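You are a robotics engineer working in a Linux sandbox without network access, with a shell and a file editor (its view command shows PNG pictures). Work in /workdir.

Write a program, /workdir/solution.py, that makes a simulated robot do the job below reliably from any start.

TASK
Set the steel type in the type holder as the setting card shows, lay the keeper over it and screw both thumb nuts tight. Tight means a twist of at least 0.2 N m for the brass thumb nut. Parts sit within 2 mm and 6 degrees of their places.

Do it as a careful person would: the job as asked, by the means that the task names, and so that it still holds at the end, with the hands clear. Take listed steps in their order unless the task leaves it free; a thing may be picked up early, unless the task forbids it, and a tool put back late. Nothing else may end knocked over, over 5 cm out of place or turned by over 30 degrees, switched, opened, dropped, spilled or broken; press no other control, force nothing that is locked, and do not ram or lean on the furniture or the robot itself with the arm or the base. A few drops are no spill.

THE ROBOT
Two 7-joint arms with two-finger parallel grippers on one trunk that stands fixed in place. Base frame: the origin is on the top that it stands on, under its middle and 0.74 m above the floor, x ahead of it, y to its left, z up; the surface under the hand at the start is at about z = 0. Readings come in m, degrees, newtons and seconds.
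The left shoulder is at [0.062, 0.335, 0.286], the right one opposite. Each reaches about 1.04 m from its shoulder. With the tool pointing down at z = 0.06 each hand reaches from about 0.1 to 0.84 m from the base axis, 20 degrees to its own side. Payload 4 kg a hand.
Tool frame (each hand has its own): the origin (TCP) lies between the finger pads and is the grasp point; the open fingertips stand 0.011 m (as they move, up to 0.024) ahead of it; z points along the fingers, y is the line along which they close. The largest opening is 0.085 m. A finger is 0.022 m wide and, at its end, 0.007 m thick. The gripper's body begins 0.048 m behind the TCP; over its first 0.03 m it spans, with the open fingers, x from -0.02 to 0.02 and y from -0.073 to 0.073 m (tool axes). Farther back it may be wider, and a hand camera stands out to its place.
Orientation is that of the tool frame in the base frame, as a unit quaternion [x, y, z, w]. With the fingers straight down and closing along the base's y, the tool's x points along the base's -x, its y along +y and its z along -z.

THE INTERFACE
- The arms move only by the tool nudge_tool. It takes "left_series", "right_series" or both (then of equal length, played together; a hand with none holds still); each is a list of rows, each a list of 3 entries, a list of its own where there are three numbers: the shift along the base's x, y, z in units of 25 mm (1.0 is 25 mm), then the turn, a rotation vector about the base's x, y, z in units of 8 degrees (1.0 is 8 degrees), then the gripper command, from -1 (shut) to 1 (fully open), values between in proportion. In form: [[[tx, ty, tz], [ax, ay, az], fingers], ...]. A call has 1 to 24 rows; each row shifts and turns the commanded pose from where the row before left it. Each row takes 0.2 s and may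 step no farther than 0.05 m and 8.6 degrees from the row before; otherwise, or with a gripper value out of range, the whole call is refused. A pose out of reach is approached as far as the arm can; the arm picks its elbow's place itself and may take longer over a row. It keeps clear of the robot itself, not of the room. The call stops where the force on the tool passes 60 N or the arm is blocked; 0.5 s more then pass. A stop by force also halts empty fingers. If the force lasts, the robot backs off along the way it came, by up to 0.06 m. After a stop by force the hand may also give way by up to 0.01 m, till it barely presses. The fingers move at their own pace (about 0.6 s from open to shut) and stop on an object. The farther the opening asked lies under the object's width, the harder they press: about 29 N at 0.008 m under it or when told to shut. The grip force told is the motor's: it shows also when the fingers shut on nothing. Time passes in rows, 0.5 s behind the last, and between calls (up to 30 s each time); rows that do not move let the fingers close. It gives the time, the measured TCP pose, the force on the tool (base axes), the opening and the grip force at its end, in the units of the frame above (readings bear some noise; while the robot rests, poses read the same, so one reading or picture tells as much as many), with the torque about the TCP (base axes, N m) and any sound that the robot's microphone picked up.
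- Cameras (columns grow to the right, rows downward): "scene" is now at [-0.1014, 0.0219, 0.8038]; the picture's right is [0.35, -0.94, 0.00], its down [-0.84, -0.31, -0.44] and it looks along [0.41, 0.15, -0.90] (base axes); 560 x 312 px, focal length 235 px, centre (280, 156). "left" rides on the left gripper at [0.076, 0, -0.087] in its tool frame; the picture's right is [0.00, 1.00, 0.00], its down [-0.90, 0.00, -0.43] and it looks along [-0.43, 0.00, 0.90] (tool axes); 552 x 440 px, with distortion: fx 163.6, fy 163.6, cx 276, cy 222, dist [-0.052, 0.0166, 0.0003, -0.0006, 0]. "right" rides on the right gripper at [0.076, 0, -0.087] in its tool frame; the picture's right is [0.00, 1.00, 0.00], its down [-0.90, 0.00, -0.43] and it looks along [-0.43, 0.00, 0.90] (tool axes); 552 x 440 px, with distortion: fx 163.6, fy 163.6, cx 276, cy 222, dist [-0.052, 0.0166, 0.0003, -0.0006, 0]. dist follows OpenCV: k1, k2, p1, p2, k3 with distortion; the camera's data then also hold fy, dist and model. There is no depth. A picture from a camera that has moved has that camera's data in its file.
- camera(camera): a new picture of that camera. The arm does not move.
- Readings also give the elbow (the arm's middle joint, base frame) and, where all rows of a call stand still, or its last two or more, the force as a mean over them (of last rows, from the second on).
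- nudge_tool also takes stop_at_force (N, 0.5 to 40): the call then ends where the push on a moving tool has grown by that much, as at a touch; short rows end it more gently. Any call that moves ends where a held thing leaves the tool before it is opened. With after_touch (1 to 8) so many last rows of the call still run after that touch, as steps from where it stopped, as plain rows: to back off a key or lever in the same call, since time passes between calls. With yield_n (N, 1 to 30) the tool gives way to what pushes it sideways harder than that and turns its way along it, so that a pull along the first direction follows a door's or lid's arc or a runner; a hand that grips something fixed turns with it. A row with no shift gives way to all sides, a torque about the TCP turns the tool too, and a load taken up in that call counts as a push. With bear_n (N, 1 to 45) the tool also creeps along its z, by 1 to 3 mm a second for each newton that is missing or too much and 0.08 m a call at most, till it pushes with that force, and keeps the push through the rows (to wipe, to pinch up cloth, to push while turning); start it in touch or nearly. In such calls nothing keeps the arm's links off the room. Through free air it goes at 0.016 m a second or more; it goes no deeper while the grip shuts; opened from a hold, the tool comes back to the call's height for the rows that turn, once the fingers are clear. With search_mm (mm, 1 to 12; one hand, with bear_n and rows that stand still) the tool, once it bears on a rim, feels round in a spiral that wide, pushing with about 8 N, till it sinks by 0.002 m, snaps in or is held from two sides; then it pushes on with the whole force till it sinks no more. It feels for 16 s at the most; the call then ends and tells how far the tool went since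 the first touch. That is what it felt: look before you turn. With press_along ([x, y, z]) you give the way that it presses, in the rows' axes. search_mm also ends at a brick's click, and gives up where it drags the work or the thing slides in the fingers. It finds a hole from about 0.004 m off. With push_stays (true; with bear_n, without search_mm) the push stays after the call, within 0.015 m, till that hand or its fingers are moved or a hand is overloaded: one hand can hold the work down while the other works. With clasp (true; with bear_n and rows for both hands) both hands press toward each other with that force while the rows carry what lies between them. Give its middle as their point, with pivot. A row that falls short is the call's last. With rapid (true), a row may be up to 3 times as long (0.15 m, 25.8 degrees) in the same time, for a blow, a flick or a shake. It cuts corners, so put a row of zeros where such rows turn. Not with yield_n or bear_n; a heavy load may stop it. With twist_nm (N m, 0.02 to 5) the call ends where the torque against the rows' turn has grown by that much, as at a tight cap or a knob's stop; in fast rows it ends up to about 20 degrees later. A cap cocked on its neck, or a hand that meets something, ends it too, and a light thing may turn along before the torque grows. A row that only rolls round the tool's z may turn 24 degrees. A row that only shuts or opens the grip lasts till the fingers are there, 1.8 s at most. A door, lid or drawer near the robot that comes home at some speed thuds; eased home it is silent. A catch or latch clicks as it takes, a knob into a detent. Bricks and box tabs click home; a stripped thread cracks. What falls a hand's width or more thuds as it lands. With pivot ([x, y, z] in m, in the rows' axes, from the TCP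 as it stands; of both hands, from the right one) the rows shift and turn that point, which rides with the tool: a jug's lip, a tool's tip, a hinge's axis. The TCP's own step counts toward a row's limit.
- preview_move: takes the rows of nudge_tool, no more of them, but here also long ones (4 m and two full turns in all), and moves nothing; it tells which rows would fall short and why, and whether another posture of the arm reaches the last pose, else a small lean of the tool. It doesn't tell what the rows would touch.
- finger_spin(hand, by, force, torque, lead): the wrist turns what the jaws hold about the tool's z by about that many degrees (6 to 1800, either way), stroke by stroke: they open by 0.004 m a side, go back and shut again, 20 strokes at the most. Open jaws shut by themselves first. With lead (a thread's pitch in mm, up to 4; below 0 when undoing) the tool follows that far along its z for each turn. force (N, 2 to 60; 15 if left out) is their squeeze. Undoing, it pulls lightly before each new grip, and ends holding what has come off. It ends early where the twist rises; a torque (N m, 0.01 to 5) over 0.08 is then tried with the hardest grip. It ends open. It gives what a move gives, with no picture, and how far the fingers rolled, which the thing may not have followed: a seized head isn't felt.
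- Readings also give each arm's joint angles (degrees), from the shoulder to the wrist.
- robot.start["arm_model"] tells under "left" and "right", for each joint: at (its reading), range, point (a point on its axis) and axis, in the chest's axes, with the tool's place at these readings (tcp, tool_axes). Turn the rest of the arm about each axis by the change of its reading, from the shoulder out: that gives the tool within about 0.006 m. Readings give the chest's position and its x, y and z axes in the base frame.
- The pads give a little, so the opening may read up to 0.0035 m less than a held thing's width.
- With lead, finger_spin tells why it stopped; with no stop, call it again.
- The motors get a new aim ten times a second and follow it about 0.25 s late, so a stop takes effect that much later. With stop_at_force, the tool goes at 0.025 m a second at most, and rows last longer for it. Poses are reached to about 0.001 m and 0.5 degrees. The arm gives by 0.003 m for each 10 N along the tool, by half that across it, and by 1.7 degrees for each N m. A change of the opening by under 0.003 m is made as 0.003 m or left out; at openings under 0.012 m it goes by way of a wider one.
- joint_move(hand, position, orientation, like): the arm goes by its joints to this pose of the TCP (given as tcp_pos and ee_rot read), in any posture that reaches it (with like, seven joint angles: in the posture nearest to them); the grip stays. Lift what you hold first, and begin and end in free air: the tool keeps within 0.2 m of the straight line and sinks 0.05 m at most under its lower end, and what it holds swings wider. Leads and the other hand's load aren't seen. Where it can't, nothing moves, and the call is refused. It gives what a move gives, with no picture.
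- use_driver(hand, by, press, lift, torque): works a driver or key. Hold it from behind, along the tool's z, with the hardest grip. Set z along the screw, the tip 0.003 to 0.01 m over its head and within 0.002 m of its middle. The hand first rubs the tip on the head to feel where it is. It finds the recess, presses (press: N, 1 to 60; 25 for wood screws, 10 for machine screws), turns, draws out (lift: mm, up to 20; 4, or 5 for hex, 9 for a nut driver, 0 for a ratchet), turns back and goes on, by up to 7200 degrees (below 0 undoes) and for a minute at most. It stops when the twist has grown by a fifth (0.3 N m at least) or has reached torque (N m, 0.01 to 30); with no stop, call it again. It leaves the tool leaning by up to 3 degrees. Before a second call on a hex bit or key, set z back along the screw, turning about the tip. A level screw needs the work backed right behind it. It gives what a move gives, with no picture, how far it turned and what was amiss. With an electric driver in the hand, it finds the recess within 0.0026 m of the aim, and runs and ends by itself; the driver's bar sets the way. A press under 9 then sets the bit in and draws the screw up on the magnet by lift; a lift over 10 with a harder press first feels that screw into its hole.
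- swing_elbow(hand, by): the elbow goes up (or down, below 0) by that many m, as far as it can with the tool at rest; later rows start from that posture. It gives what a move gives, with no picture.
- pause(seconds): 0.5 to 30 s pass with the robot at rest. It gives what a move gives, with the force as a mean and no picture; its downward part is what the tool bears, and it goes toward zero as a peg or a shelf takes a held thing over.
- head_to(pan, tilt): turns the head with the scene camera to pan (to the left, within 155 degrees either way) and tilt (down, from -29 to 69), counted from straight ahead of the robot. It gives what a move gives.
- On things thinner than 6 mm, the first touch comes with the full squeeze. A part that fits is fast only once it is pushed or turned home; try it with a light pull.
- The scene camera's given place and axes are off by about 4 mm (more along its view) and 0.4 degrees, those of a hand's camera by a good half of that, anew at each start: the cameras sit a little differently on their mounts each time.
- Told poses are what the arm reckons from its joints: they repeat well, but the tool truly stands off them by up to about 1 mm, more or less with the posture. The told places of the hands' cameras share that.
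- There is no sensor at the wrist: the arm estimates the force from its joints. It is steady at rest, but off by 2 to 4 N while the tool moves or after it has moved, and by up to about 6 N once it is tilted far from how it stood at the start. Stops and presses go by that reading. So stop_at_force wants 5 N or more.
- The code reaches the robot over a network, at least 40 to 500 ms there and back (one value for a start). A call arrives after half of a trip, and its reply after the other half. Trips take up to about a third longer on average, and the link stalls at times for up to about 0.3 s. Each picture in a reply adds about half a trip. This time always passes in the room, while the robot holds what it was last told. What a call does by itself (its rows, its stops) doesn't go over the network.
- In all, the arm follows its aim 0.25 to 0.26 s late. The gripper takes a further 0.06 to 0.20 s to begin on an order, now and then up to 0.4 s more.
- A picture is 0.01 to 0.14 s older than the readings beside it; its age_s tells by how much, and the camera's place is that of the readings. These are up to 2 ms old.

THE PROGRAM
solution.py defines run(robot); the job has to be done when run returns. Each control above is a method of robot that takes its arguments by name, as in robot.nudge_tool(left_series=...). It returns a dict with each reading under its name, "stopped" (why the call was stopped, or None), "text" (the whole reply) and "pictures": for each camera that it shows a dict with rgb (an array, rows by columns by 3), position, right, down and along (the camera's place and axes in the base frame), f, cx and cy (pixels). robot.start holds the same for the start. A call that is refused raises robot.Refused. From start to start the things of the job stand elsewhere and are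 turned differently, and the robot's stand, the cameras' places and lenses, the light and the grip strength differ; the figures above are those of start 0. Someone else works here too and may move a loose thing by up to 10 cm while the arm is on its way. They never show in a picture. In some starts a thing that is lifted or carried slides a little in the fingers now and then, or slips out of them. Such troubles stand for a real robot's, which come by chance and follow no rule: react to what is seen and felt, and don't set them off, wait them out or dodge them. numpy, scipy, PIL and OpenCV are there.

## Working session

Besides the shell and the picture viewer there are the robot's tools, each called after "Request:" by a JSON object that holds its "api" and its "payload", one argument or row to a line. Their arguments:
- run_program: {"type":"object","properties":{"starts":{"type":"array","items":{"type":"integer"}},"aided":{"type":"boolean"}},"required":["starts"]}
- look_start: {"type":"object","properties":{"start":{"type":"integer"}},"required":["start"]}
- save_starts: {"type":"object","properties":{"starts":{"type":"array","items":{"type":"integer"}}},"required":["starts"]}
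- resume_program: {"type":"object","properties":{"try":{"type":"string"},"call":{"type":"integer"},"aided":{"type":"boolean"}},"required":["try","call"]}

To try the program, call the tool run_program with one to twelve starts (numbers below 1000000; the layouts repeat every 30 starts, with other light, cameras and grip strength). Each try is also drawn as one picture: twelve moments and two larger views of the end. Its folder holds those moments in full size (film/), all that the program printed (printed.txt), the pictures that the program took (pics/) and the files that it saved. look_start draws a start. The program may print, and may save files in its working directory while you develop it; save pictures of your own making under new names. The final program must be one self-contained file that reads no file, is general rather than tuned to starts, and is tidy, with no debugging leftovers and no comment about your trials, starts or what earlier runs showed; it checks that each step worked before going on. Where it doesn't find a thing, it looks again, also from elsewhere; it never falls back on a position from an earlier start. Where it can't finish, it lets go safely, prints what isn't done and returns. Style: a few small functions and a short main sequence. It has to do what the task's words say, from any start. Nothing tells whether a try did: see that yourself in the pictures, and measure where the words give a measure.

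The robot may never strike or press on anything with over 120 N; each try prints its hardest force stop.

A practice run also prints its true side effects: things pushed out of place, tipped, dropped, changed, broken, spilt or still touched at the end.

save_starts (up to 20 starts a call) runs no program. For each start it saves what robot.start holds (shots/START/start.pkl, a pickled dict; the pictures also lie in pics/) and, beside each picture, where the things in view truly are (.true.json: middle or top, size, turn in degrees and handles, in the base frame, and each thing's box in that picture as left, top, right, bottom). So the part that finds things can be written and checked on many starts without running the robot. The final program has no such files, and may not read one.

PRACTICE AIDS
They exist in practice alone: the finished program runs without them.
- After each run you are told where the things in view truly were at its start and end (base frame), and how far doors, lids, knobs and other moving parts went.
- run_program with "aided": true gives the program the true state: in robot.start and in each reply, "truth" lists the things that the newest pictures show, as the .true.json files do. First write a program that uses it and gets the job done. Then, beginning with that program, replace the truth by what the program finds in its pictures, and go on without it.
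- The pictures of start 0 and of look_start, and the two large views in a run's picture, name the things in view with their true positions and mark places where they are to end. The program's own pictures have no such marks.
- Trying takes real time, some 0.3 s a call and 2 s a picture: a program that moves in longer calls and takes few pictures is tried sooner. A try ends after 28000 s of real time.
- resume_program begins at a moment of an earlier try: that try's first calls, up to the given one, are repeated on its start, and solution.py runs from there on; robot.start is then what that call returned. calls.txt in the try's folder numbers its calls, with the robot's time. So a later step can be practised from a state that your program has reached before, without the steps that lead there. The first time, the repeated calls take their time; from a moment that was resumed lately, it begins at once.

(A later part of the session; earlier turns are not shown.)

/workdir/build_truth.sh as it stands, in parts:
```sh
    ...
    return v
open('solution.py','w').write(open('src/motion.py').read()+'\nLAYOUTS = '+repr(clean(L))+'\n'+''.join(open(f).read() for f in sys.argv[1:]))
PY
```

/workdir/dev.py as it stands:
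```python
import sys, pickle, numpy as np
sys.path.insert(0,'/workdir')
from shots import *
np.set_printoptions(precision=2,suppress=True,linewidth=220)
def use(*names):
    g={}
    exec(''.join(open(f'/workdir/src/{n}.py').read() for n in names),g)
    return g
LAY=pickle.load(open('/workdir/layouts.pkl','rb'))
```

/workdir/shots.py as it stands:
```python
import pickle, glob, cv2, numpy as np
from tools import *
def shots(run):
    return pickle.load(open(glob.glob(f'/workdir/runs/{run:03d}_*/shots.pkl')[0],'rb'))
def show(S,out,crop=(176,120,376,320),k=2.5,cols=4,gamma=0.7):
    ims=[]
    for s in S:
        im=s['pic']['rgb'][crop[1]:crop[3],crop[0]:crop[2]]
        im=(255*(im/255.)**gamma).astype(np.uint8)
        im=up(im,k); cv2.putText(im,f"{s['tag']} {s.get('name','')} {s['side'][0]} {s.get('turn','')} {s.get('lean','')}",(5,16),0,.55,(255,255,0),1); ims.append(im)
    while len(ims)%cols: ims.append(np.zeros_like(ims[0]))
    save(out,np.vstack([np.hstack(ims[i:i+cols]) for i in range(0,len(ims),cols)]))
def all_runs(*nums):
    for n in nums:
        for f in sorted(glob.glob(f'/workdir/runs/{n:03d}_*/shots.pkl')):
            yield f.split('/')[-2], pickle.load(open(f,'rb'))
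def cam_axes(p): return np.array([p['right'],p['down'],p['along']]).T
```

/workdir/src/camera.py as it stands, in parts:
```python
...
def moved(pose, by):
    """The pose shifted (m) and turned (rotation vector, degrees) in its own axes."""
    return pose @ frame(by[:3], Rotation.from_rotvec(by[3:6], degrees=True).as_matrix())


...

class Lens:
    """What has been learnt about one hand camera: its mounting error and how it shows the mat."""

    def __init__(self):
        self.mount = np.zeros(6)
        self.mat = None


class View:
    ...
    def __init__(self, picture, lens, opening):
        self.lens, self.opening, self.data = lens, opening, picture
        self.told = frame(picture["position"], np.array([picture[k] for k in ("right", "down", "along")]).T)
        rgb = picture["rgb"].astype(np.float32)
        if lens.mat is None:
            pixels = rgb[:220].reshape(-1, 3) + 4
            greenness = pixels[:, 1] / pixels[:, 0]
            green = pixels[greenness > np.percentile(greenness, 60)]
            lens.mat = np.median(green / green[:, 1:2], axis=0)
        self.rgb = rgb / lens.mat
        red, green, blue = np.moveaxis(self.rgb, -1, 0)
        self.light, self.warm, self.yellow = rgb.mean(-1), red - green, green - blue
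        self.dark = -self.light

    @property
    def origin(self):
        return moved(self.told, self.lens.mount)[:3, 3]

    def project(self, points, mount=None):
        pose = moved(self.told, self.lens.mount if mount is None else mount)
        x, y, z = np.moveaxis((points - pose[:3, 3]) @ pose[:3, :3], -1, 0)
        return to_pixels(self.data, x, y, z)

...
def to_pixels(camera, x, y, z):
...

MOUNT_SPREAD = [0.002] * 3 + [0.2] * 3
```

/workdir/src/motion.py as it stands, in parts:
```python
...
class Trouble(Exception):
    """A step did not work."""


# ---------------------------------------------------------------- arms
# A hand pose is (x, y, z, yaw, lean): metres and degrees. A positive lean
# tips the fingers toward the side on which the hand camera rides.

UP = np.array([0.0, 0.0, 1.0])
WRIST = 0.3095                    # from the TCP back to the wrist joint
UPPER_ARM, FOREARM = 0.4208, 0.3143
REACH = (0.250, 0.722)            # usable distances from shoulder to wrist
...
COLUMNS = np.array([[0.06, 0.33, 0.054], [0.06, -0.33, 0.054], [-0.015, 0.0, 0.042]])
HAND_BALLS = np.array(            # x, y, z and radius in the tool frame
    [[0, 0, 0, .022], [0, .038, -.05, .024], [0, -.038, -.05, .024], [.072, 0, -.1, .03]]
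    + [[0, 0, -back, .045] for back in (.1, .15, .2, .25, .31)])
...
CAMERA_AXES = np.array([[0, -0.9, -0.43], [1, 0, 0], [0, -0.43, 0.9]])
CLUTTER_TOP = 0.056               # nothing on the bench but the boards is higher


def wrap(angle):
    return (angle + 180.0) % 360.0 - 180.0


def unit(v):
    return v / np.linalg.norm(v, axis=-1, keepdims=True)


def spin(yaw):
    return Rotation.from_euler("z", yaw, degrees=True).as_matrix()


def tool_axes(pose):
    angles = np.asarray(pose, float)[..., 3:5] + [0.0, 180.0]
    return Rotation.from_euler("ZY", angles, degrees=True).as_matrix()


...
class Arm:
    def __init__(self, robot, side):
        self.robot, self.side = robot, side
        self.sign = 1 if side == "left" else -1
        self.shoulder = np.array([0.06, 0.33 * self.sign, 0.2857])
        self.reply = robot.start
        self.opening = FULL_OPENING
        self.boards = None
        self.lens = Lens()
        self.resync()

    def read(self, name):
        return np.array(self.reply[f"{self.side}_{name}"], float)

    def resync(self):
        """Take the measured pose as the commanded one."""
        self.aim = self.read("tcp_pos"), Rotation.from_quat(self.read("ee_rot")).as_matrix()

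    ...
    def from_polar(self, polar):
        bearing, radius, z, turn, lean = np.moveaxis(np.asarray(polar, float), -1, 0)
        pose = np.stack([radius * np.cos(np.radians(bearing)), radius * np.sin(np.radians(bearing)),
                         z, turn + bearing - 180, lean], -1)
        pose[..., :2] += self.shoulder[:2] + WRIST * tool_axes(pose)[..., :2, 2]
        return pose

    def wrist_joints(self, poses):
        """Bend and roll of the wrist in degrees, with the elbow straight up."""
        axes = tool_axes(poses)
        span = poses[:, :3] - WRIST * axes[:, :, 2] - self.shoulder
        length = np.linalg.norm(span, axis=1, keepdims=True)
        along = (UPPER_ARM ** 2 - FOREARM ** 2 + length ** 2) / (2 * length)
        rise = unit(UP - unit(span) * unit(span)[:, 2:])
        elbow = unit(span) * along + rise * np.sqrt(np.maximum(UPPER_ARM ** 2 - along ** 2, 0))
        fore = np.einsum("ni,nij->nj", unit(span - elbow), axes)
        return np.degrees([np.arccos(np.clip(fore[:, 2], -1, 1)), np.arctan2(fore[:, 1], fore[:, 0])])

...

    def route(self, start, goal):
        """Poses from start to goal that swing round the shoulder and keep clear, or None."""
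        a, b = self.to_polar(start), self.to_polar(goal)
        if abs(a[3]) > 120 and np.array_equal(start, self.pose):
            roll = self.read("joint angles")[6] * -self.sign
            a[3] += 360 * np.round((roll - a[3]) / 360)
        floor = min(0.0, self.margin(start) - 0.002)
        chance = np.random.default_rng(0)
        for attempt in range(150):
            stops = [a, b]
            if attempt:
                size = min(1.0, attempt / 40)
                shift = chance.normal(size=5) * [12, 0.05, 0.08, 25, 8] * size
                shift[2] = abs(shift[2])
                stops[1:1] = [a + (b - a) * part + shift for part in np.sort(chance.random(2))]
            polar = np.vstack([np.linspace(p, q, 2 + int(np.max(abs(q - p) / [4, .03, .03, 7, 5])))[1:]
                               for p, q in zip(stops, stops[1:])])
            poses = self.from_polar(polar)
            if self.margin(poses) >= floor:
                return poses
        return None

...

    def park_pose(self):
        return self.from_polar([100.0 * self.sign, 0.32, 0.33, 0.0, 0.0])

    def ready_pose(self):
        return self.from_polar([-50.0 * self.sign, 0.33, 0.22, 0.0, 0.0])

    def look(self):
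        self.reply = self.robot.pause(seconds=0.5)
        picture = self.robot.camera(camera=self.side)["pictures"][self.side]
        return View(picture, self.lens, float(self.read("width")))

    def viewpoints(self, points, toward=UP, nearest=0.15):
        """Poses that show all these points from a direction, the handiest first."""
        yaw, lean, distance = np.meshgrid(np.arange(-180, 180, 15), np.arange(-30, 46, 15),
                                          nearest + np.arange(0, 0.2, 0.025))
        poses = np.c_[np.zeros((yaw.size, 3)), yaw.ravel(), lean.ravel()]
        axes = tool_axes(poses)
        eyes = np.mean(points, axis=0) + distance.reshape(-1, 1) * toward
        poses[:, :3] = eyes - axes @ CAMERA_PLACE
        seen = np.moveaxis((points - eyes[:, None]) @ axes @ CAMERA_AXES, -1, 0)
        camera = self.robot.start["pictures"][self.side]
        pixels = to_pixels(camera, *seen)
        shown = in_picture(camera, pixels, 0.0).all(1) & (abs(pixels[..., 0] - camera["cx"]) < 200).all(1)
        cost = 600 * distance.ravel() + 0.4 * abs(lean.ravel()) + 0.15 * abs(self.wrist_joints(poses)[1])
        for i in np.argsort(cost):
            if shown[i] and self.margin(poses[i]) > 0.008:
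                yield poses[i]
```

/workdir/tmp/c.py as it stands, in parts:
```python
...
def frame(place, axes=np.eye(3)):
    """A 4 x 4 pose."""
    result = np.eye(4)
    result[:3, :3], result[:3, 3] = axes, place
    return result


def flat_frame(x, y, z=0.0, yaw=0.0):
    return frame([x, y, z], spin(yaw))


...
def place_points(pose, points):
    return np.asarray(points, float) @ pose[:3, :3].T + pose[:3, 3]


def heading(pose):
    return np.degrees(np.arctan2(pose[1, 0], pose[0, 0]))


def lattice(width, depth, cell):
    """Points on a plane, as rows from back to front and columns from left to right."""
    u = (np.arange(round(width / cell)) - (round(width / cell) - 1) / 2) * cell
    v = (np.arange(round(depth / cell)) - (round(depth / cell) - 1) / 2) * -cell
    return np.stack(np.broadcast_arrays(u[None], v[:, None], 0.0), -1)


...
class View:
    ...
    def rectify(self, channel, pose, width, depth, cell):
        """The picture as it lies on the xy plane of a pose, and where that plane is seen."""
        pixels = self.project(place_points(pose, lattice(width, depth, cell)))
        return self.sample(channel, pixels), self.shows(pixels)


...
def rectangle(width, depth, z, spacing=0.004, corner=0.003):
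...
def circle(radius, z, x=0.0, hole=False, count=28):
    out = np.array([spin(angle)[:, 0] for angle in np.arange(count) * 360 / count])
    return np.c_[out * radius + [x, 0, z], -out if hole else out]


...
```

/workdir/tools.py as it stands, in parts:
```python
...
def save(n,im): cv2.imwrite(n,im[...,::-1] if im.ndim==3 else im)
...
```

View /workdir/tmp/a.png

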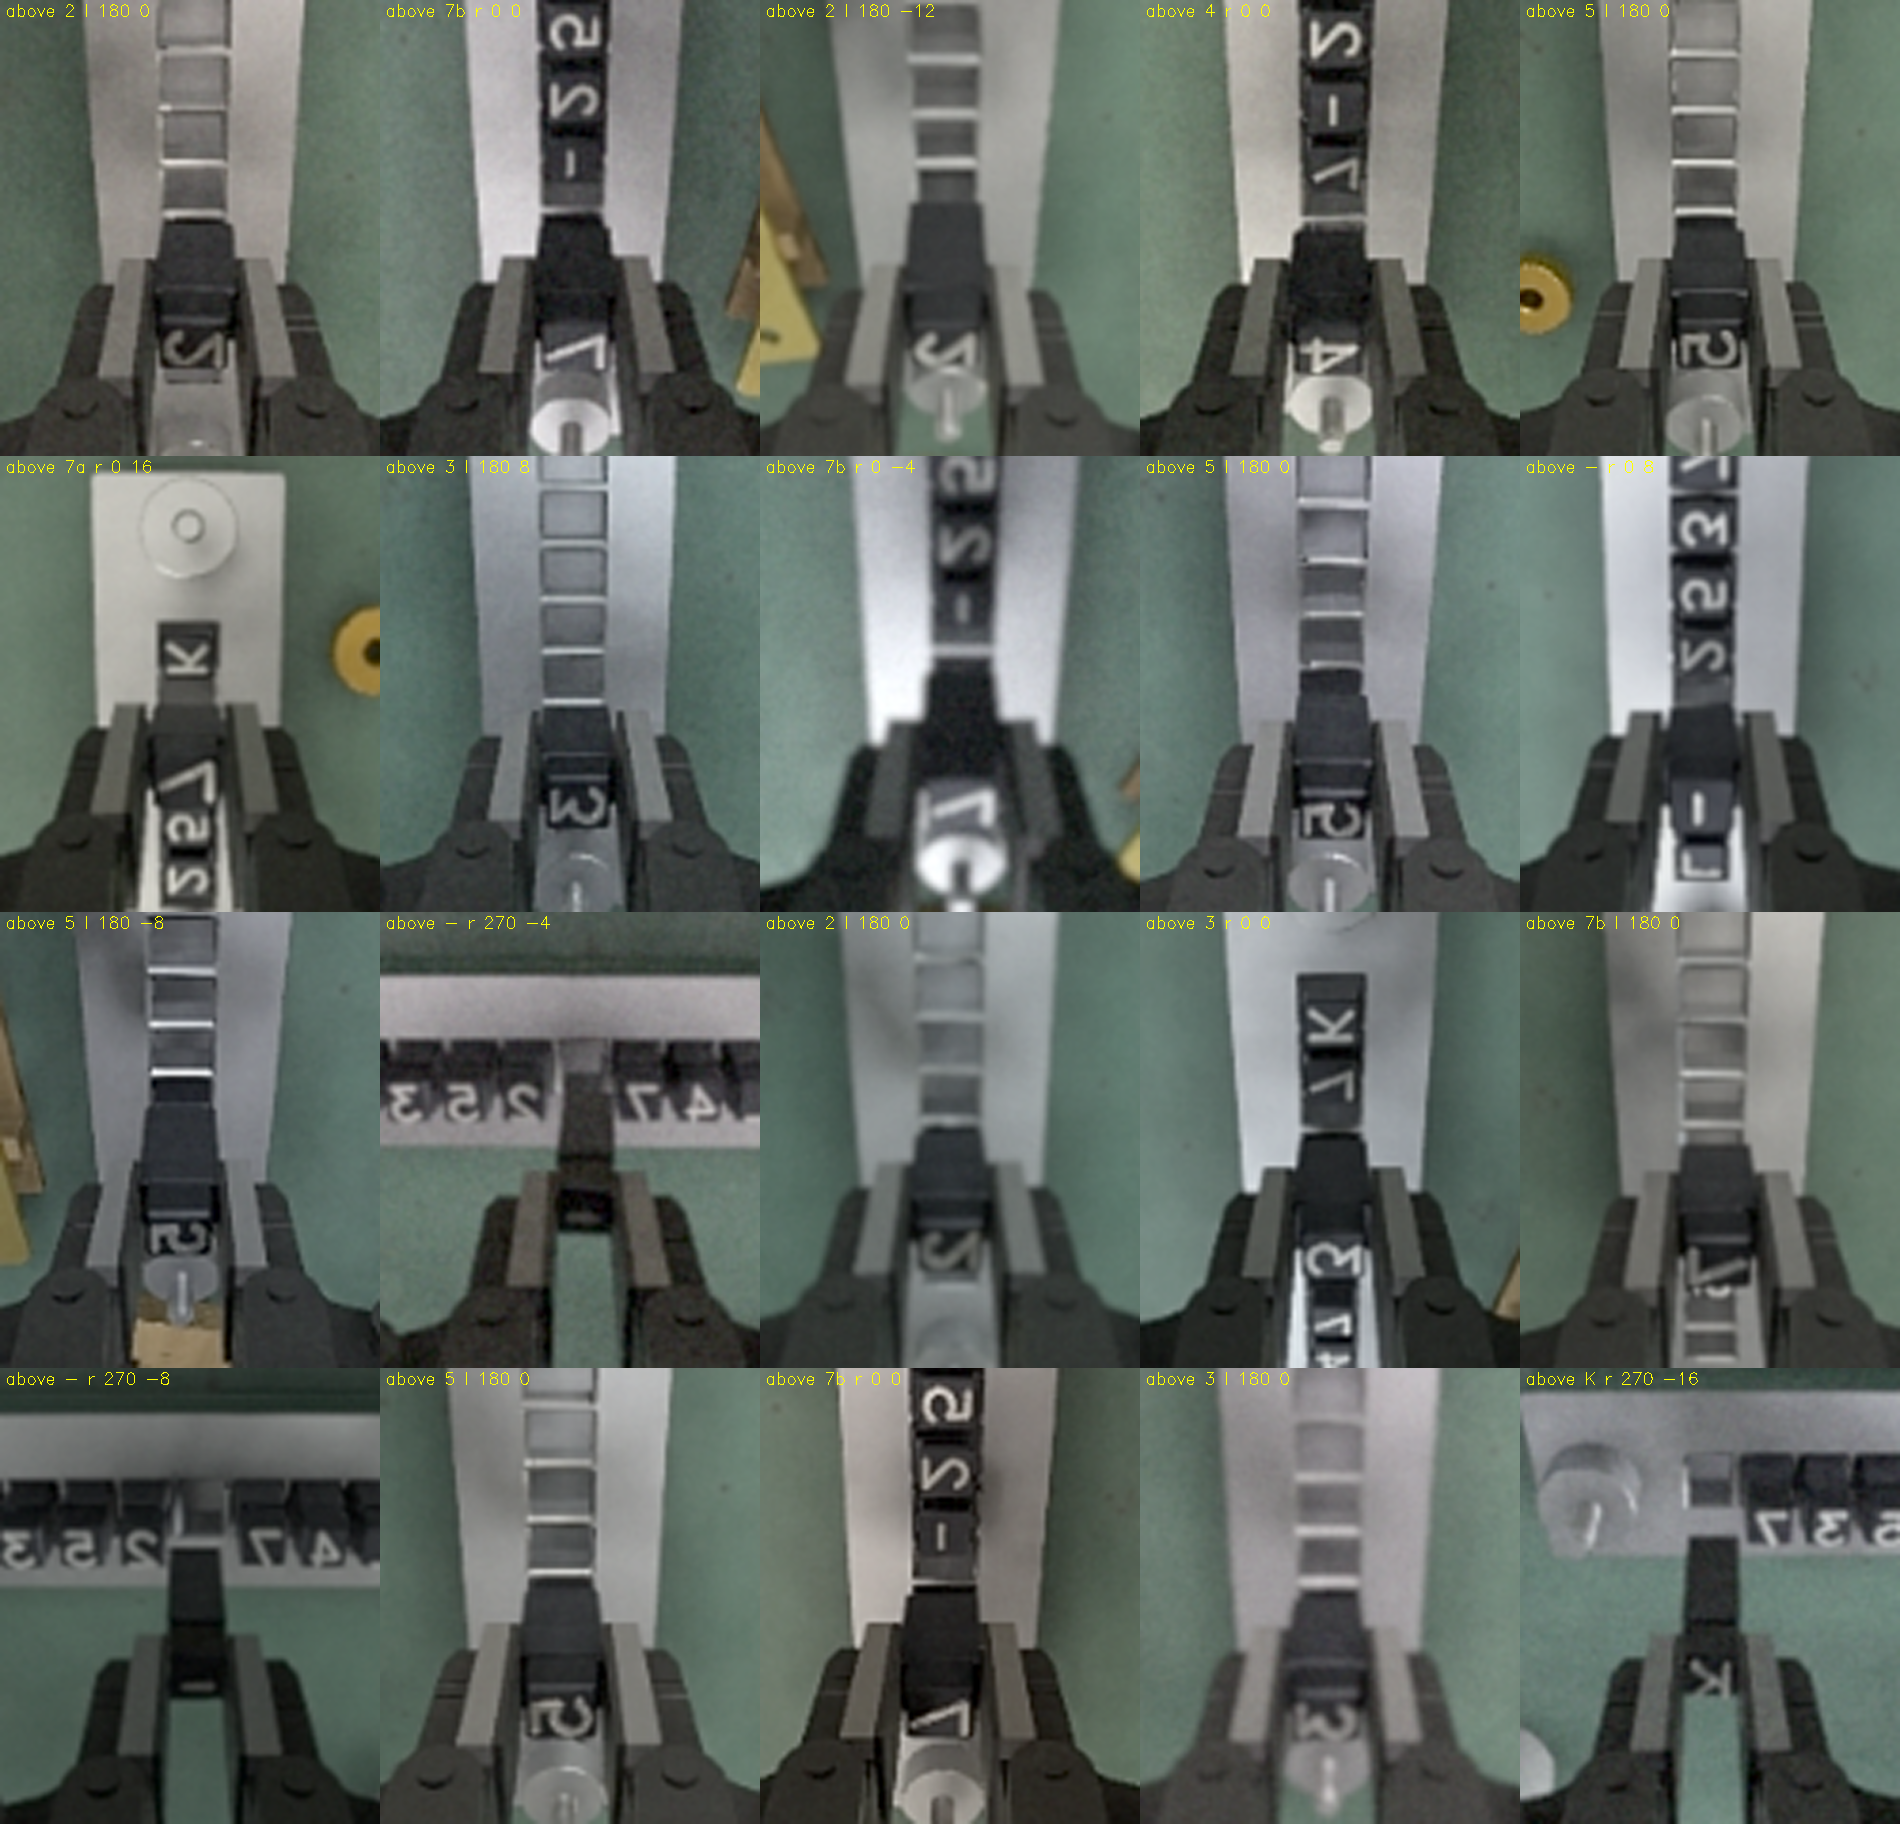

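```bash
cd /workdir; cp src/motion.py tmp/motion_v1.py; cp src/camera.py tmp/camera_v1.py
python3 - <<'E'
s=open('src/motion.py').read()
s=s.replace('''    """A step did not work."""
''','''    """A step did not work."""


class Slipped(Trouble):
    """The held part has left the fingers."""
''')
a=s.index("    def wrist_joints"); b=s.index("    def route")
s=s[:a]+'''    def posture(self, poses):
        """Slope of the upper arm, bend and roll of the wrist in degrees, with the elbow up."""
        axes = tool_axes(poses)
        span = poses[:, :3] - WRIST * axes[:, :, 2] - self.shoulder
        length = np.linalg.norm(span, axis=1, keepdims=True)
        along = (UPPER_ARM ** 2 - FOREARM ** 2 + length ** 2) / (2 * length)
        rise = unit(UP - unit(span) * unit(span)[:, 2:])
        elbow = unit(span) * along + rise * np.sqrt(np.maximum(UPPER_ARM ** 2 - along ** 2, 0))
        fore = np.einsum("ni,nij->nj", unit(span - elbow), axes)
        return np.degrees([np.arctan2(elbow[:, 2], np.sum(elbow[:, :2] * unit(span[:, :2]), axis=1)),
                           np.arccos(np.clip(fore[:, 2], -1, 1)), np.arctan2(fore[:, 1], fore[:, 0])])

    def room(self, poses):
        """For each pose, the room in metres to each of the arm's limits and to the obstacles."""
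        poses = np.atleast_2d(poses)
        balls = poses[:, None, :3] + np.einsum("nij,bj->nbi", tool_axes(poses), HAND_BALLS[:, :3])
        radius = HAND_BALLS[:, 3]
        span = balls[:, -1] - self.shoulder
        length = np.linalg.norm(span, axis=1)
        slope, bend, roll = self.posture(poses)
        forearm = self.shoulder[:2] + np.linspace(0.3, 1, 8)[:, None, None] * span[:, :2]
        columns = np.linalg.norm(balls[:, :, None, :2] - COLUMNS[:, :2], axis=-1) - COLUMNS[:, 2]
        boards = self.boards.query(balls, distance_upper_bound=0.15)[0]
        return np.c_[length - REACH[0], REACH[1] - length,
                     np.c_[81 - slope, bend - 6, 112 - bend, 158 - abs(roll)] / 1000,
                     np.min(balls[:, 1:, 2] - radius[1:], axis=1) - self.clutter,
                     np.min(columns.min(2) - radius, axis=1), np.min(boards - radius, axis=1) - 0.012,
                     np.linalg.norm(forearm - COLUMNS[2, :2], axis=-1).min(0) - 0.085]

    def margin(self, poses):
        return self.room(poses).min()

'''+s[b:]
s=s.replace("floor = min(0.0, self.margin(start) - 0.002)","floor = np.minimum(0.0, self.room([start, goal]).min(0) - 0.002)")
s=s.replace("if self.margin(poses) >= floor:","if np.all(self.room(poses) >= floor):")
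s=s.replace("        self.boards = None\n","        self.boards = cKDTree(np.zeros((0, 3)))\n        self.clutter = 0.041\n")
s=s.replace("CLUTTER_TOP = 0.056               # nothing on the bench but the boards is higher\n","")
s=s.replace('''                else:
                    self.resync()
                return False''','''                else:
                    self.resync()
                if "left the tool" in (self.reply["stopped"] or ""):
                    raise Slipped("a part slipped out of the fingers")
                return False''')
a=s.index("    def park_pose"); b=s.index("    def look")
s=s[:a]+'''    def park_pose(self):
        return self.from_polar([75.0 * self.sign, 0.42, 0.31, 0.0, 0.0])

'''+s[b:]
a=s.index("        cost = 600"); 
s=s[:a]+'''        cost = 600 * distance.ravel() + 0.4 * abs(lean.ravel()) + 0.15 * abs(self.posture(poses)[2])
        good = np.flatnonzero(shown & (self.room(poses).min(1) > 0.004))
        return poses[good[np.argsort(cost[good])]]
'''
open('src/motion.py','w').write(s)

s=open('src/camera.py').read()
s=s.replace("self.mount = np.zeros(6)","self.mount = np.zeros(7)            # shift, turn and error of the focal length")
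s=s.replace('''        self.dark = -self.light
''','''        self.dark = -self.light
        red, green, blue = np.moveaxis(np.log(cv2.GaussianBlur(self.rgb, (0, 0), 0.7) + 6), -1, 0)
        self.mat = 1 - ramp(np.hypot(red - green, blue - green), 0.07, 0.15)
        self.golden = ramp(green - blue, 0.07, 0.17) * ramp(red - green, 0.1, 0.2)
        self.pale = (1 - self.mat) * (1 - self.golden) * ramp(self.light / np.median(self.light[:220]), 0.6, 0.9)
''')
s=s.replace('''class Lens:''','''def ramp(value, low, high):
    return np.clip((value - low) / (high - low), 0, 1)


class Lens:''')
s=s.replace('''        pose = moved(self.told, self.lens.mount if mount is None else mount)
        x, y, z = np.moveaxis((points - pose[:3, 3]) @ pose[:3, :3], -1, 0)
        return to_pixels(self.data, x, y, z)''','''        mount = self.lens.mount if mount is None else mount
        pose = moved(self.told, mount)
        x, y, z = np.moveaxis((points - pose[:3, 3]) @ pose[:3, :3], -1, 0)
        return to_pixels(self.data, x, y, z / (1 + mount[6]))''')
s=s.replace("MOUNT_SPREAD = [0.002] * 3 + [0.2] * 3","MOUNT_SPREAD = [0.002] * 3 + [0.2] * 3 + [0.005]")
open('src/camera.py','w').write(s)
E
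cat >> dev.py <<'E'
def views_of(g,S,tags,lenses=None):
    lenses=lenses if lenses is not None else {}
    out=[]
    for s in S:
        if s['tag'] in tags:
            v=g['View'](s['pic'],lenses.setdefault(s['side'],g['Lens']()),s['width']); v.s=s; out.append(v)
    return out
E
cat > tmp/v3.py <<'E'
from dev import *
g=use('motion','camera')
ims=[]
for name,S in list(all_runs(8,9,11,12)):
    V=views_of(g,S,('survey',))
    if not V: continue
    v=V[len(ims)%len(V)]
    im=np.stack([v.golden,v.mat*.6,v.pale],-1)
    ims.append((im[:300]*255).astype(np.uint8))
ims=ims[:20]
save('tmp/a.png',np.vstack([np.hstack(ims[i:i+4]) for i in range(0,len(ims)-3,4)]))
E
./py tmp/v3.py
```

```text
(no output)
```

View /workdir/tmp/a.png

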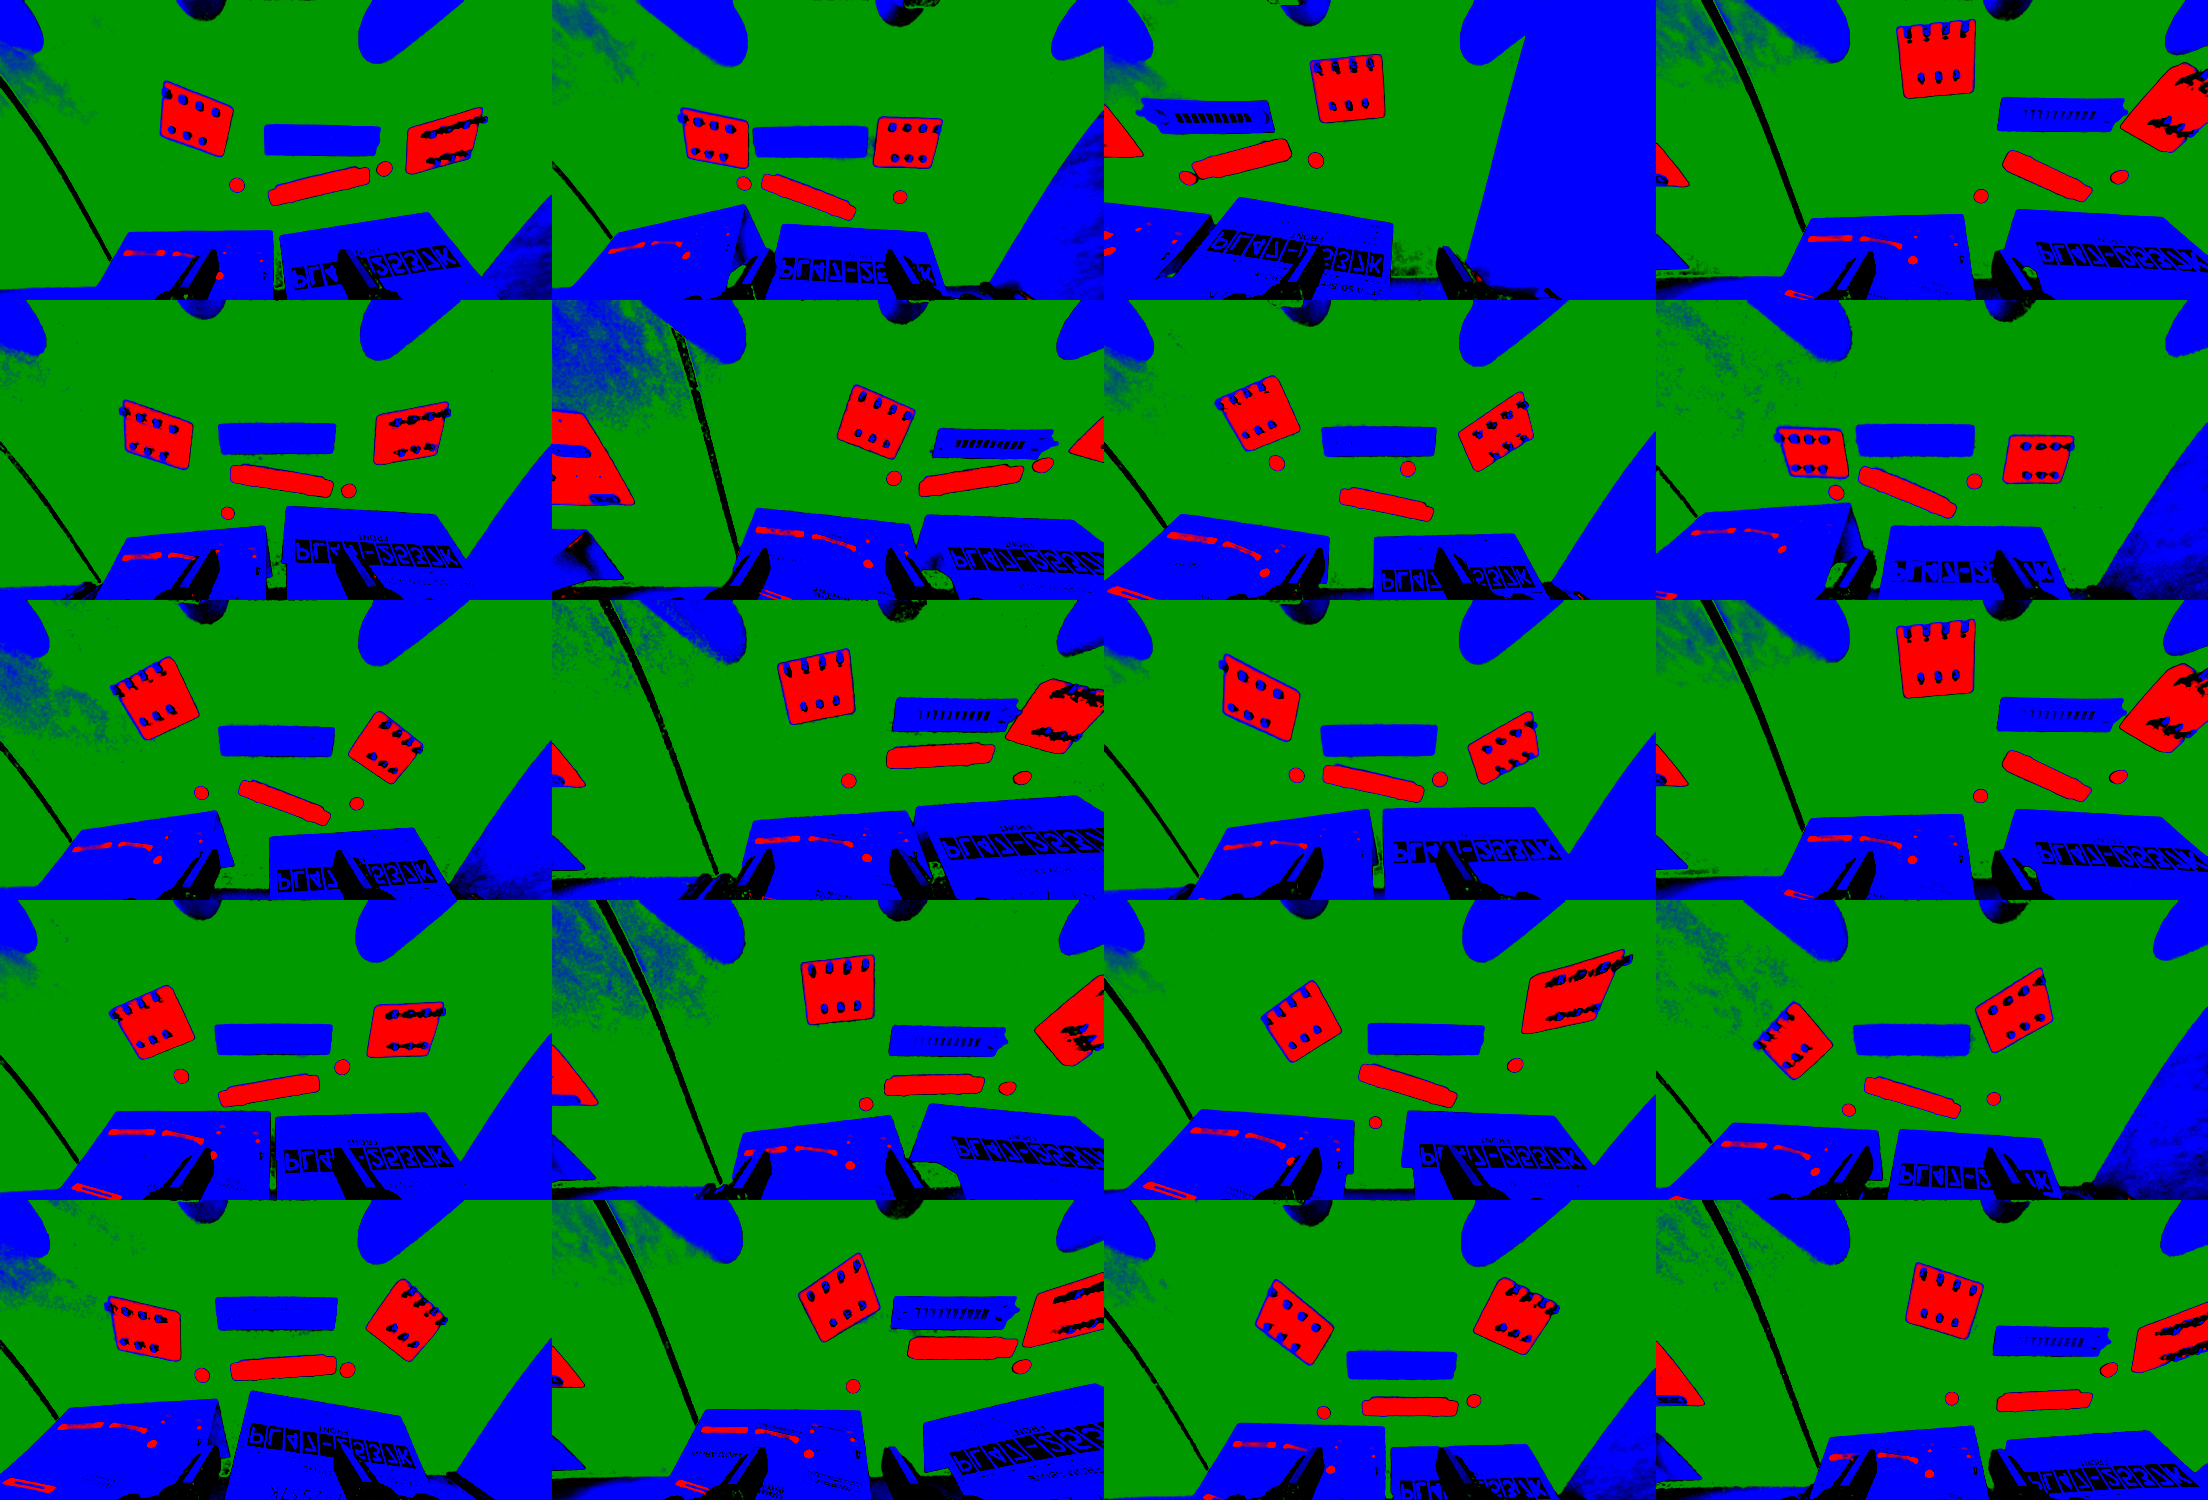

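```bash
cd /workdir; cat > src/things.py <<'E'


# ---------------------------------------------------------------- things on the bench
# A thing's frame lies under its middle; x runs along it, y to its back, z up.

class Shape:
    """What a kind of thing looks like: its size, its outline and the colours that show them."""

    def __init__(self, name, size, colour, edge, outline, yaws=range(-180, 0, 4), rim=0.005):
        self.name, self.size, self.colour, self.edge = name, np.array(size), colour, edge
        self.outline, self.yaws = outline, yaws
        both = np.r_[outline, outline * [1, 1, 0, 1, 1, 1]]
        self.inside, self.outside = (both[:, :3] + side * rim * both[:, 3:] for side in (-1, 1))

    def corners(self, pose, border=0.0):
        half = self.size[:2] / 2 + border
        return place_points(pose, [[x * half[0], y * half[1], self.size[2]] for x in (-1, 1) for y in (-1, 1)])

    def distance(self, pose, points):
        """How far points are from the thing's bounding box."""
        local = place_points(np.linalg.inv(pose), points) - self.size * UP / 2
        return np.max(abs(local) - self.size / 2, axis=-1)


HOLDER = Shape("holder", (0.245, 0.056, 0.022), "pale", "warm", rectangle(0.245, 0.056, 0.022))
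BLOCK = Shape("type block", (0.135, 0.1, 0.044), "golden", "warm", rectangle(0.135, 0.1, 0.015))
KEEPER = Shape("keeper", (0.24, 0.034, 0.005), "golden", "warm", rectangle(0.24, 0.034, 0.005, corner=0.006))
NUT = Shape("nut", (0.027, 0.027, 0.016), "golden", "warm", circle(0.0135, 0.016), yaws=[0])

BOARD_FACE = frame([0, 0, 0], Rotation.from_euler("x", 63, degrees=True).as_matrix())
BOARD_SIZE = 0.42, 0.3
BOARD = Shape("board", (0, 0, 0), "pale", "light", np.zeros((0, 6)), yaws=range(-130, -49, 2))
BOARD.inside = place_points(BOARD_FACE, [[u, 0.01, 0] for u in np.linspace(-0.2, 0.2, 30)]
                            + [[u, v, 0] for u in (-0.2, 0.2) for v in (0.02, 0.04)] * 3)
BOARD.outside = np.array([[u, -0.01, 0] for u in np.linspace(-0.2, 0.2, 30)]
                         + [[u, v, 0] for u in (-0.22, 0.22) for v in (-0.005, 0.0, 0.005)] * 2)


def top_view(views, channel, pose, size, cell):
    """A colour's map on a plane, from -1 (absent) to 1 (present); 0 where no picture shows it."""
    maps = [view.rectify(channel, pose, *size, cell) for view in views]
    return sum((2 * value - 1) * seen for value, seen in maps) / np.maximum(sum(seen for _, seen in maps), 1)


def search(views, shape, centre, size, count=1, cell=0.004):
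    """The poses, with their scores, at which a shape stands out most from the mat in an area."""
    layers = [(top_view(views, channel, flat_frame(*centre[:2], centre[2] + z), size, cell).astype(np.float32),
               points[points[:, 2] == z])
              for channel, points in ((shape.colour, shape.inside), ("mat", shape.outside))
              for z in np.unique(points[:, 2])]
    half = int(np.linalg.norm(shape.outside[:, :2], axis=1).max() / cell) + 1
    scores = np.zeros((len(shape.yaws),) + layers[0][0].shape, np.float32)
    for score, yaw in zip(scores, shape.yaws):
        for values, points in layers:
            columns, rows = np.round(points @ spin(yaw).T / cell).astype(int).T[:2]
            kernel = np.zeros((2 * half + 1, 2 * half + 1), np.float32)
            np.add.at(kernel, (half - rows, half + columns), 1 / (len(shape.inside) + len(shape.outside)))
            score += cv2.filter2D(values, -1, kernel, borderType=cv2.BORDER_CONSTANT)
    places, best, found = lattice(*size, cell) + centre, scores.max(0), []
    for _ in range(count):
        at = np.unravel_index(cv2.blur(best, (3, 3)).argmax(), best.shape)
        yaw = shape.yaws[scores[:, at[0], at[1]].argmax()]
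        found.append((float(best[at]), flat_frame(*places[at], yaw)))
        best[np.linalg.norm(places - places[at], axis=-1) < 1.3 * half * cell] = -1
    return found
E
cat > tmp/t20.py <<'E'
from dev import *
import time
g=use('motion','camera','things'); globals().update(g)
for name,S in list(all_runs(8,9,11,12)):
    V=views_of(g,S,('survey',))
    L=LAY[int(name.split('start')[1])%30]
    cards={}
    for s in S:
        for t in s['truth'] or []:
            if 'card' in t['name'] or 'leaflet' in t['name']: cards[t['name']]=t
    t0=time.time(); line=name
    for shape,z,n,truth in ((HOLDER,0,2,[L['holder']+[-90] if isinstance(L['holder'],list) else list(L['holder'])+[-90]]),(BLOCK,0,3,[L['A'],L['B']]),(KEEPER,.018,2,[L['keeper']]),(NUT,0,4,[list(x[:2])+[0] for x in L['nuts']]),
         (BOARD,0,3,[list((np.array(c['centre'])+spin(c['yaw'])@[0,-.0965,0])[:2])+[c['yaw']] for c in cards.values()])):
        F=search(V,shape,np.array([.33,0,z]),(.66,1.5) if shape is not BOARD else (.66,1.8),n)
        line+=' |'+shape.name[:4]
        for sc,p in F:
            d=[(np.linalg.norm(p[:2,3]-np.array(t[:2])),wrap(heading(p)-t[2])) for t in truth] or [(9,0)]
            d=min(d); line+=f' {sc:.2f}'+(f'({d[0]*1000:.0f},{d[1]:.0f})' if d[0]<.05 else f'[{p[0,3]:.2f},{p[1,3]:.2f}]')
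    print(line,f'{time.time()-t0:.1f}')
E
./py tmp/t20.py
```

```text
008_start0 |hold 0.58(4,-2) 0.29[0.03,0.40] |type 0.38(3,-2) 0.22[0.38,0.19] 0.17[0.27,-0.71] |keep 0.45(4,0) 0.22[0.32,-0.65] |nut 0.59(2,0) 0.63(5,0) 0.31[0.39,0.13] 0.37[0.26,0.00] |boar 0.99(4,-1) 0.98(6,0) 0.72[0.55,0.72] 1.9
009_start1 |hold 0.54(2,2) 0.32[0.47,-0.56] |type 0.48(3,-1) 0.26(4,-2) 0.21[0.37,-0.12] |keep 0.45(8,0) 0.19[0.34,-0.35] |nut 0.59(4,0) 0.60(6,0) 0.33[0.33,-0.28] 0.32[0.43,-0.08] |boar 1.00(3,0) 0.95(1,0) 0.45[0.59,-0.90] 1.9
009_start3 |hold 0.57(1,-2) 0.28[0.41,-0.14] |type 0.35(6,2) 0.25[0.31,-0.25] 0.25(5,0) |keep 0.40(4,-1) 0.21[0.32,-0.36] |nut 0.55(5,0) 0.47(9,0) 0.39[0.19,0.01] 0.33(47,0) |boar 0.99(4,-1) 0.96(5,0) 0.73[0.16,-0.31] 2.0
009_start6 |hold 0.62(6,2) 0.31[0.44,0.22] |type 0.34(4,-2) 0.33(4,1) 0.26[0.33,0.09] |keep 0.39(3,-1) 0.21[0.02,-0.17] |nut 0.58(2,0) 0.62(6,0) 0.42[0.14,-0.06] 0.42[0.15,-0.18] |boar 0.98(3,-2) 1.00(7,1) 0.55[0.54,-0.61] 2.0
011_start10 |hold 0.58(4,-2) 0.30[0.44,0.28] |type 0.43(4,1) 0.27(2,4) 0.19[0.35,0.08] |keep 0.38(2,-1) 0.23[0.36,0.31] |nut 0.56(2,0) 0.61(1,0) 0.35[0.35,0.26] 0.37[0.28,0.38] |boar 0.98(4,0) 0.96(5,1) 0.40[0.46,0.69] 1.9
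011_start11 |hold 0.61(2,-2) 0.29[0.45,0.26] |type 0.43(3,0) 0.20[0.29,-0.70] 0.21(25,90) |keep 0.42(6,0) 0.18[0.32,-0.66] |nut 0.60(2,0) 0.58(1,0) 0.43[0.27,0.01] 0.37[0.31,0.33] |boar 1.00(6,0) 0.96(3,2) 0.57[0.53,-0.47] 1.9
011_start12 |hold 0.61(2,2) 0.29[0.03,0.40] |type 0.42(3,1) 0.36(5,-1) 0.23[0.41,0.09] |keep 0.33(7,-1) 0.17[0.27,-0.75] |nut 0.58(5,0) 0.59(3,0) 0.39[0.21,-0.06] 0.37[0.29,0.37] |boar 1.00(5,1) 1.00(3,0) 0.50[0.53,-0.60] 1.8
011_start13 |hold 0.44(6,2) 0.28[0.43,-0.63] |type 0.41(4,1) 0.18[0.37,-0.25] 0.17[0.37,-0.13] |keep 0.44(6,1) 0.23[0.32,0.06] |nut 0.57(1,0) 0.55(4,0) 0.39[0.33,0.06] 0.31[0.32,-0.30] |boar 1.00(2,0) 0.99(6,-1) 0.65[0.21,-0.25] 1.9
011_start14 |hold 0.59(2,-2) 0.29[0.45,-0.15] |type 0.39(2,-2) 0.28[0.39,0.10] 0.24[0.39,0.22] |keep 0.46(5,-1) 0.20[0.02,-0.17] |nut 0.63(4,0) 0.56(1,0) 0.41[0.36,0.05] 0.37[0.19,-0.05] |boar 0.98(4,0) 0.99(5,-1) 0.43[0.59,-0.59] 1.9
011_start15 |hold 0.60(2,-2) 0.29[0.42,0.23] |type 0.41(1,1) 0.33(3,0) 0.26[0.30,0.18] |keep 0.37(2,2) 0.19[0.02,0.16] |nut 0.67(2,0) 0.59(3,0) 0.39[0.18,-0.09] 0.38[0.26,0.24] |boar 0.99(4,0) 1.00(4,2) 0.47[0.66,-0.81] 2.0
011_start16 |hold 0.57(2,2) 0.31[0.43,0.26] |type 0.48(2,-1) 0.27(9,4) 0.14[0.35,0.06] |keep 0.33(5,3) 0.28[0.27,-0.74] |nut 0.63(3,0) 0.59(4,0) 0.39[0.36,0.23] 0.36[0.23,-0.08] |boar 0.99(3,2) 0.97(4,0) 0.49[0.53,0.69] 1.9
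011_start6 |hold 0.60(6,2) 0.32[0.44,0.22] |type 0.33(4,2) 0.35(0,1) 0.24[0.33,0.09] |keep 0.36(3,-1) 0.22[0.02,0.17] |nut 0.57(2,0) 0.61(6,0) 0.43[0.14,-0.06] 0.40[0.15,-0.18] |boar 1.00(3,1) 1.00(2,-2) 0.55[0.54,-0.61] 1.9
011_start7 |hold 0.58(4,-2) 0.26[0.03,0.40] |type 0.47(5,1) 0.36(4,3) 0.20[0.35,0.06] |keep 0.42(5,0) 0.20[0.31,0.28] |nut 0.56(7,0) 0.60(1,0) 0.40[0.27,-0.18] 0.34[0.27,0.36] |boar 1.00(14,-1) 0.98(1,-2) 0.51[0.54,-0.45] 1.9
011_start8 |hold 0.53(4,-2) 0.34[0.43,0.26] |type 0.36(1,1) 0.23(3,0) 0.14[0.37,0.06] |keep 0.45(4,0) 0.23[0.35,0.30] |nut 0.55(0,0) 0.55(4,0) 0.36[0.19,-0.05] 0.36[0.33,0.24] |boar 0.98(6,-2) 0.97(4,1) 0.52[0.60,-0.50] 1.9
012_start21 |hold 0.46(2,-2) 0.30[0.56,0.02] |type 0.40(7,-1) 0.27(4,-5) 0.27[0.27,-0.70] |keep 0.44(2,-1) 0.31[0.12,0.54] |nut 0.51(3,0) 0.45(4,0) 0.26[0.13,0.45] 0.27[0.21,0.46] |boar 1.00(1,-1) 0.91(2,0) 0.69[0.55,0.77] 1.8
012_start22 |hold 0.50(7,-2) 0.23[0.03,-0.41] |type 0.39(4,0) 0.22[0.37,-0.12] 0.18(2,0) |keep 0.49(8,0) 0.22[0.02,-0.17] |nut 0.59(4,0) 0.62(9,0) 0.36[0.41,-0.07] 0.36[0.34,-0.28] |boar 1.01[0.46,-0.50] 1.00(3,0) 0.56[0.56,-0.86] 1.9
012_start24 |hold 0.59(5,2) 0.38[0.41,0.18] |type 0.45(1,-2) 0.29(2,0) 0.16[0.29,0.09] |keep 0.36[0.30,0.20] 0.22[0.31,0.02] |nut 0.61(4,0) 0.55(4,0) 0.41[0.27,-0.11] 0.34[0.32,0.04] |boar 0.98(3,-1) 0.93(5,2) 0.57[0.52,-0.61] 1.9
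012_start26 |hold 0.54(5,2) 0.30[0.53,-0.05] |type 0.46(3,1) 0.39(4,2) 0.23[0.29,0.24] |keep 0.45(4,2) 0.34[0.24,0.35] |nut 0.72(2,0) 0.65(1,0) 0.43[0.23,-0.14] 0.40[0.18,-0.04] |boar 1.01(5,-1) 1.00(2,1) 0.65[0.46,0.72] 1.9
012_start29 |hold 0.60(5,2) 0.28[0.04,0.40] |type 0.50(3,1) 0.27(5,1) 0.22[0.43,0.26] |keep 0.36(4,2) 0.20[0.37,-0.69] |nut 0.62(4,0) 0.61(5,0) 0.44[0.28,-0.04] 0.37[0.22,0.35] |boar 1.00(2,-1) 0.97[0.53,0.37] 0.45[0.54,0.69] 1.9
012_start4 |hold 0.62(2,2) 0.29[0.03,0.41] |type 0.48(3,1) 0.26(2,1) 0.24[0.37,0.11] |keep 0.31(5,3) 0.28[0.27,-0.74] |nut 0.65(1,0) 0.61(3,0) 0.38[0.40,0.05] 0.37[0.30,0.39] |boar 1.00[0.49,0.31] 1.00(1,1) 0.49[0.61,-0.55] 1.9
```

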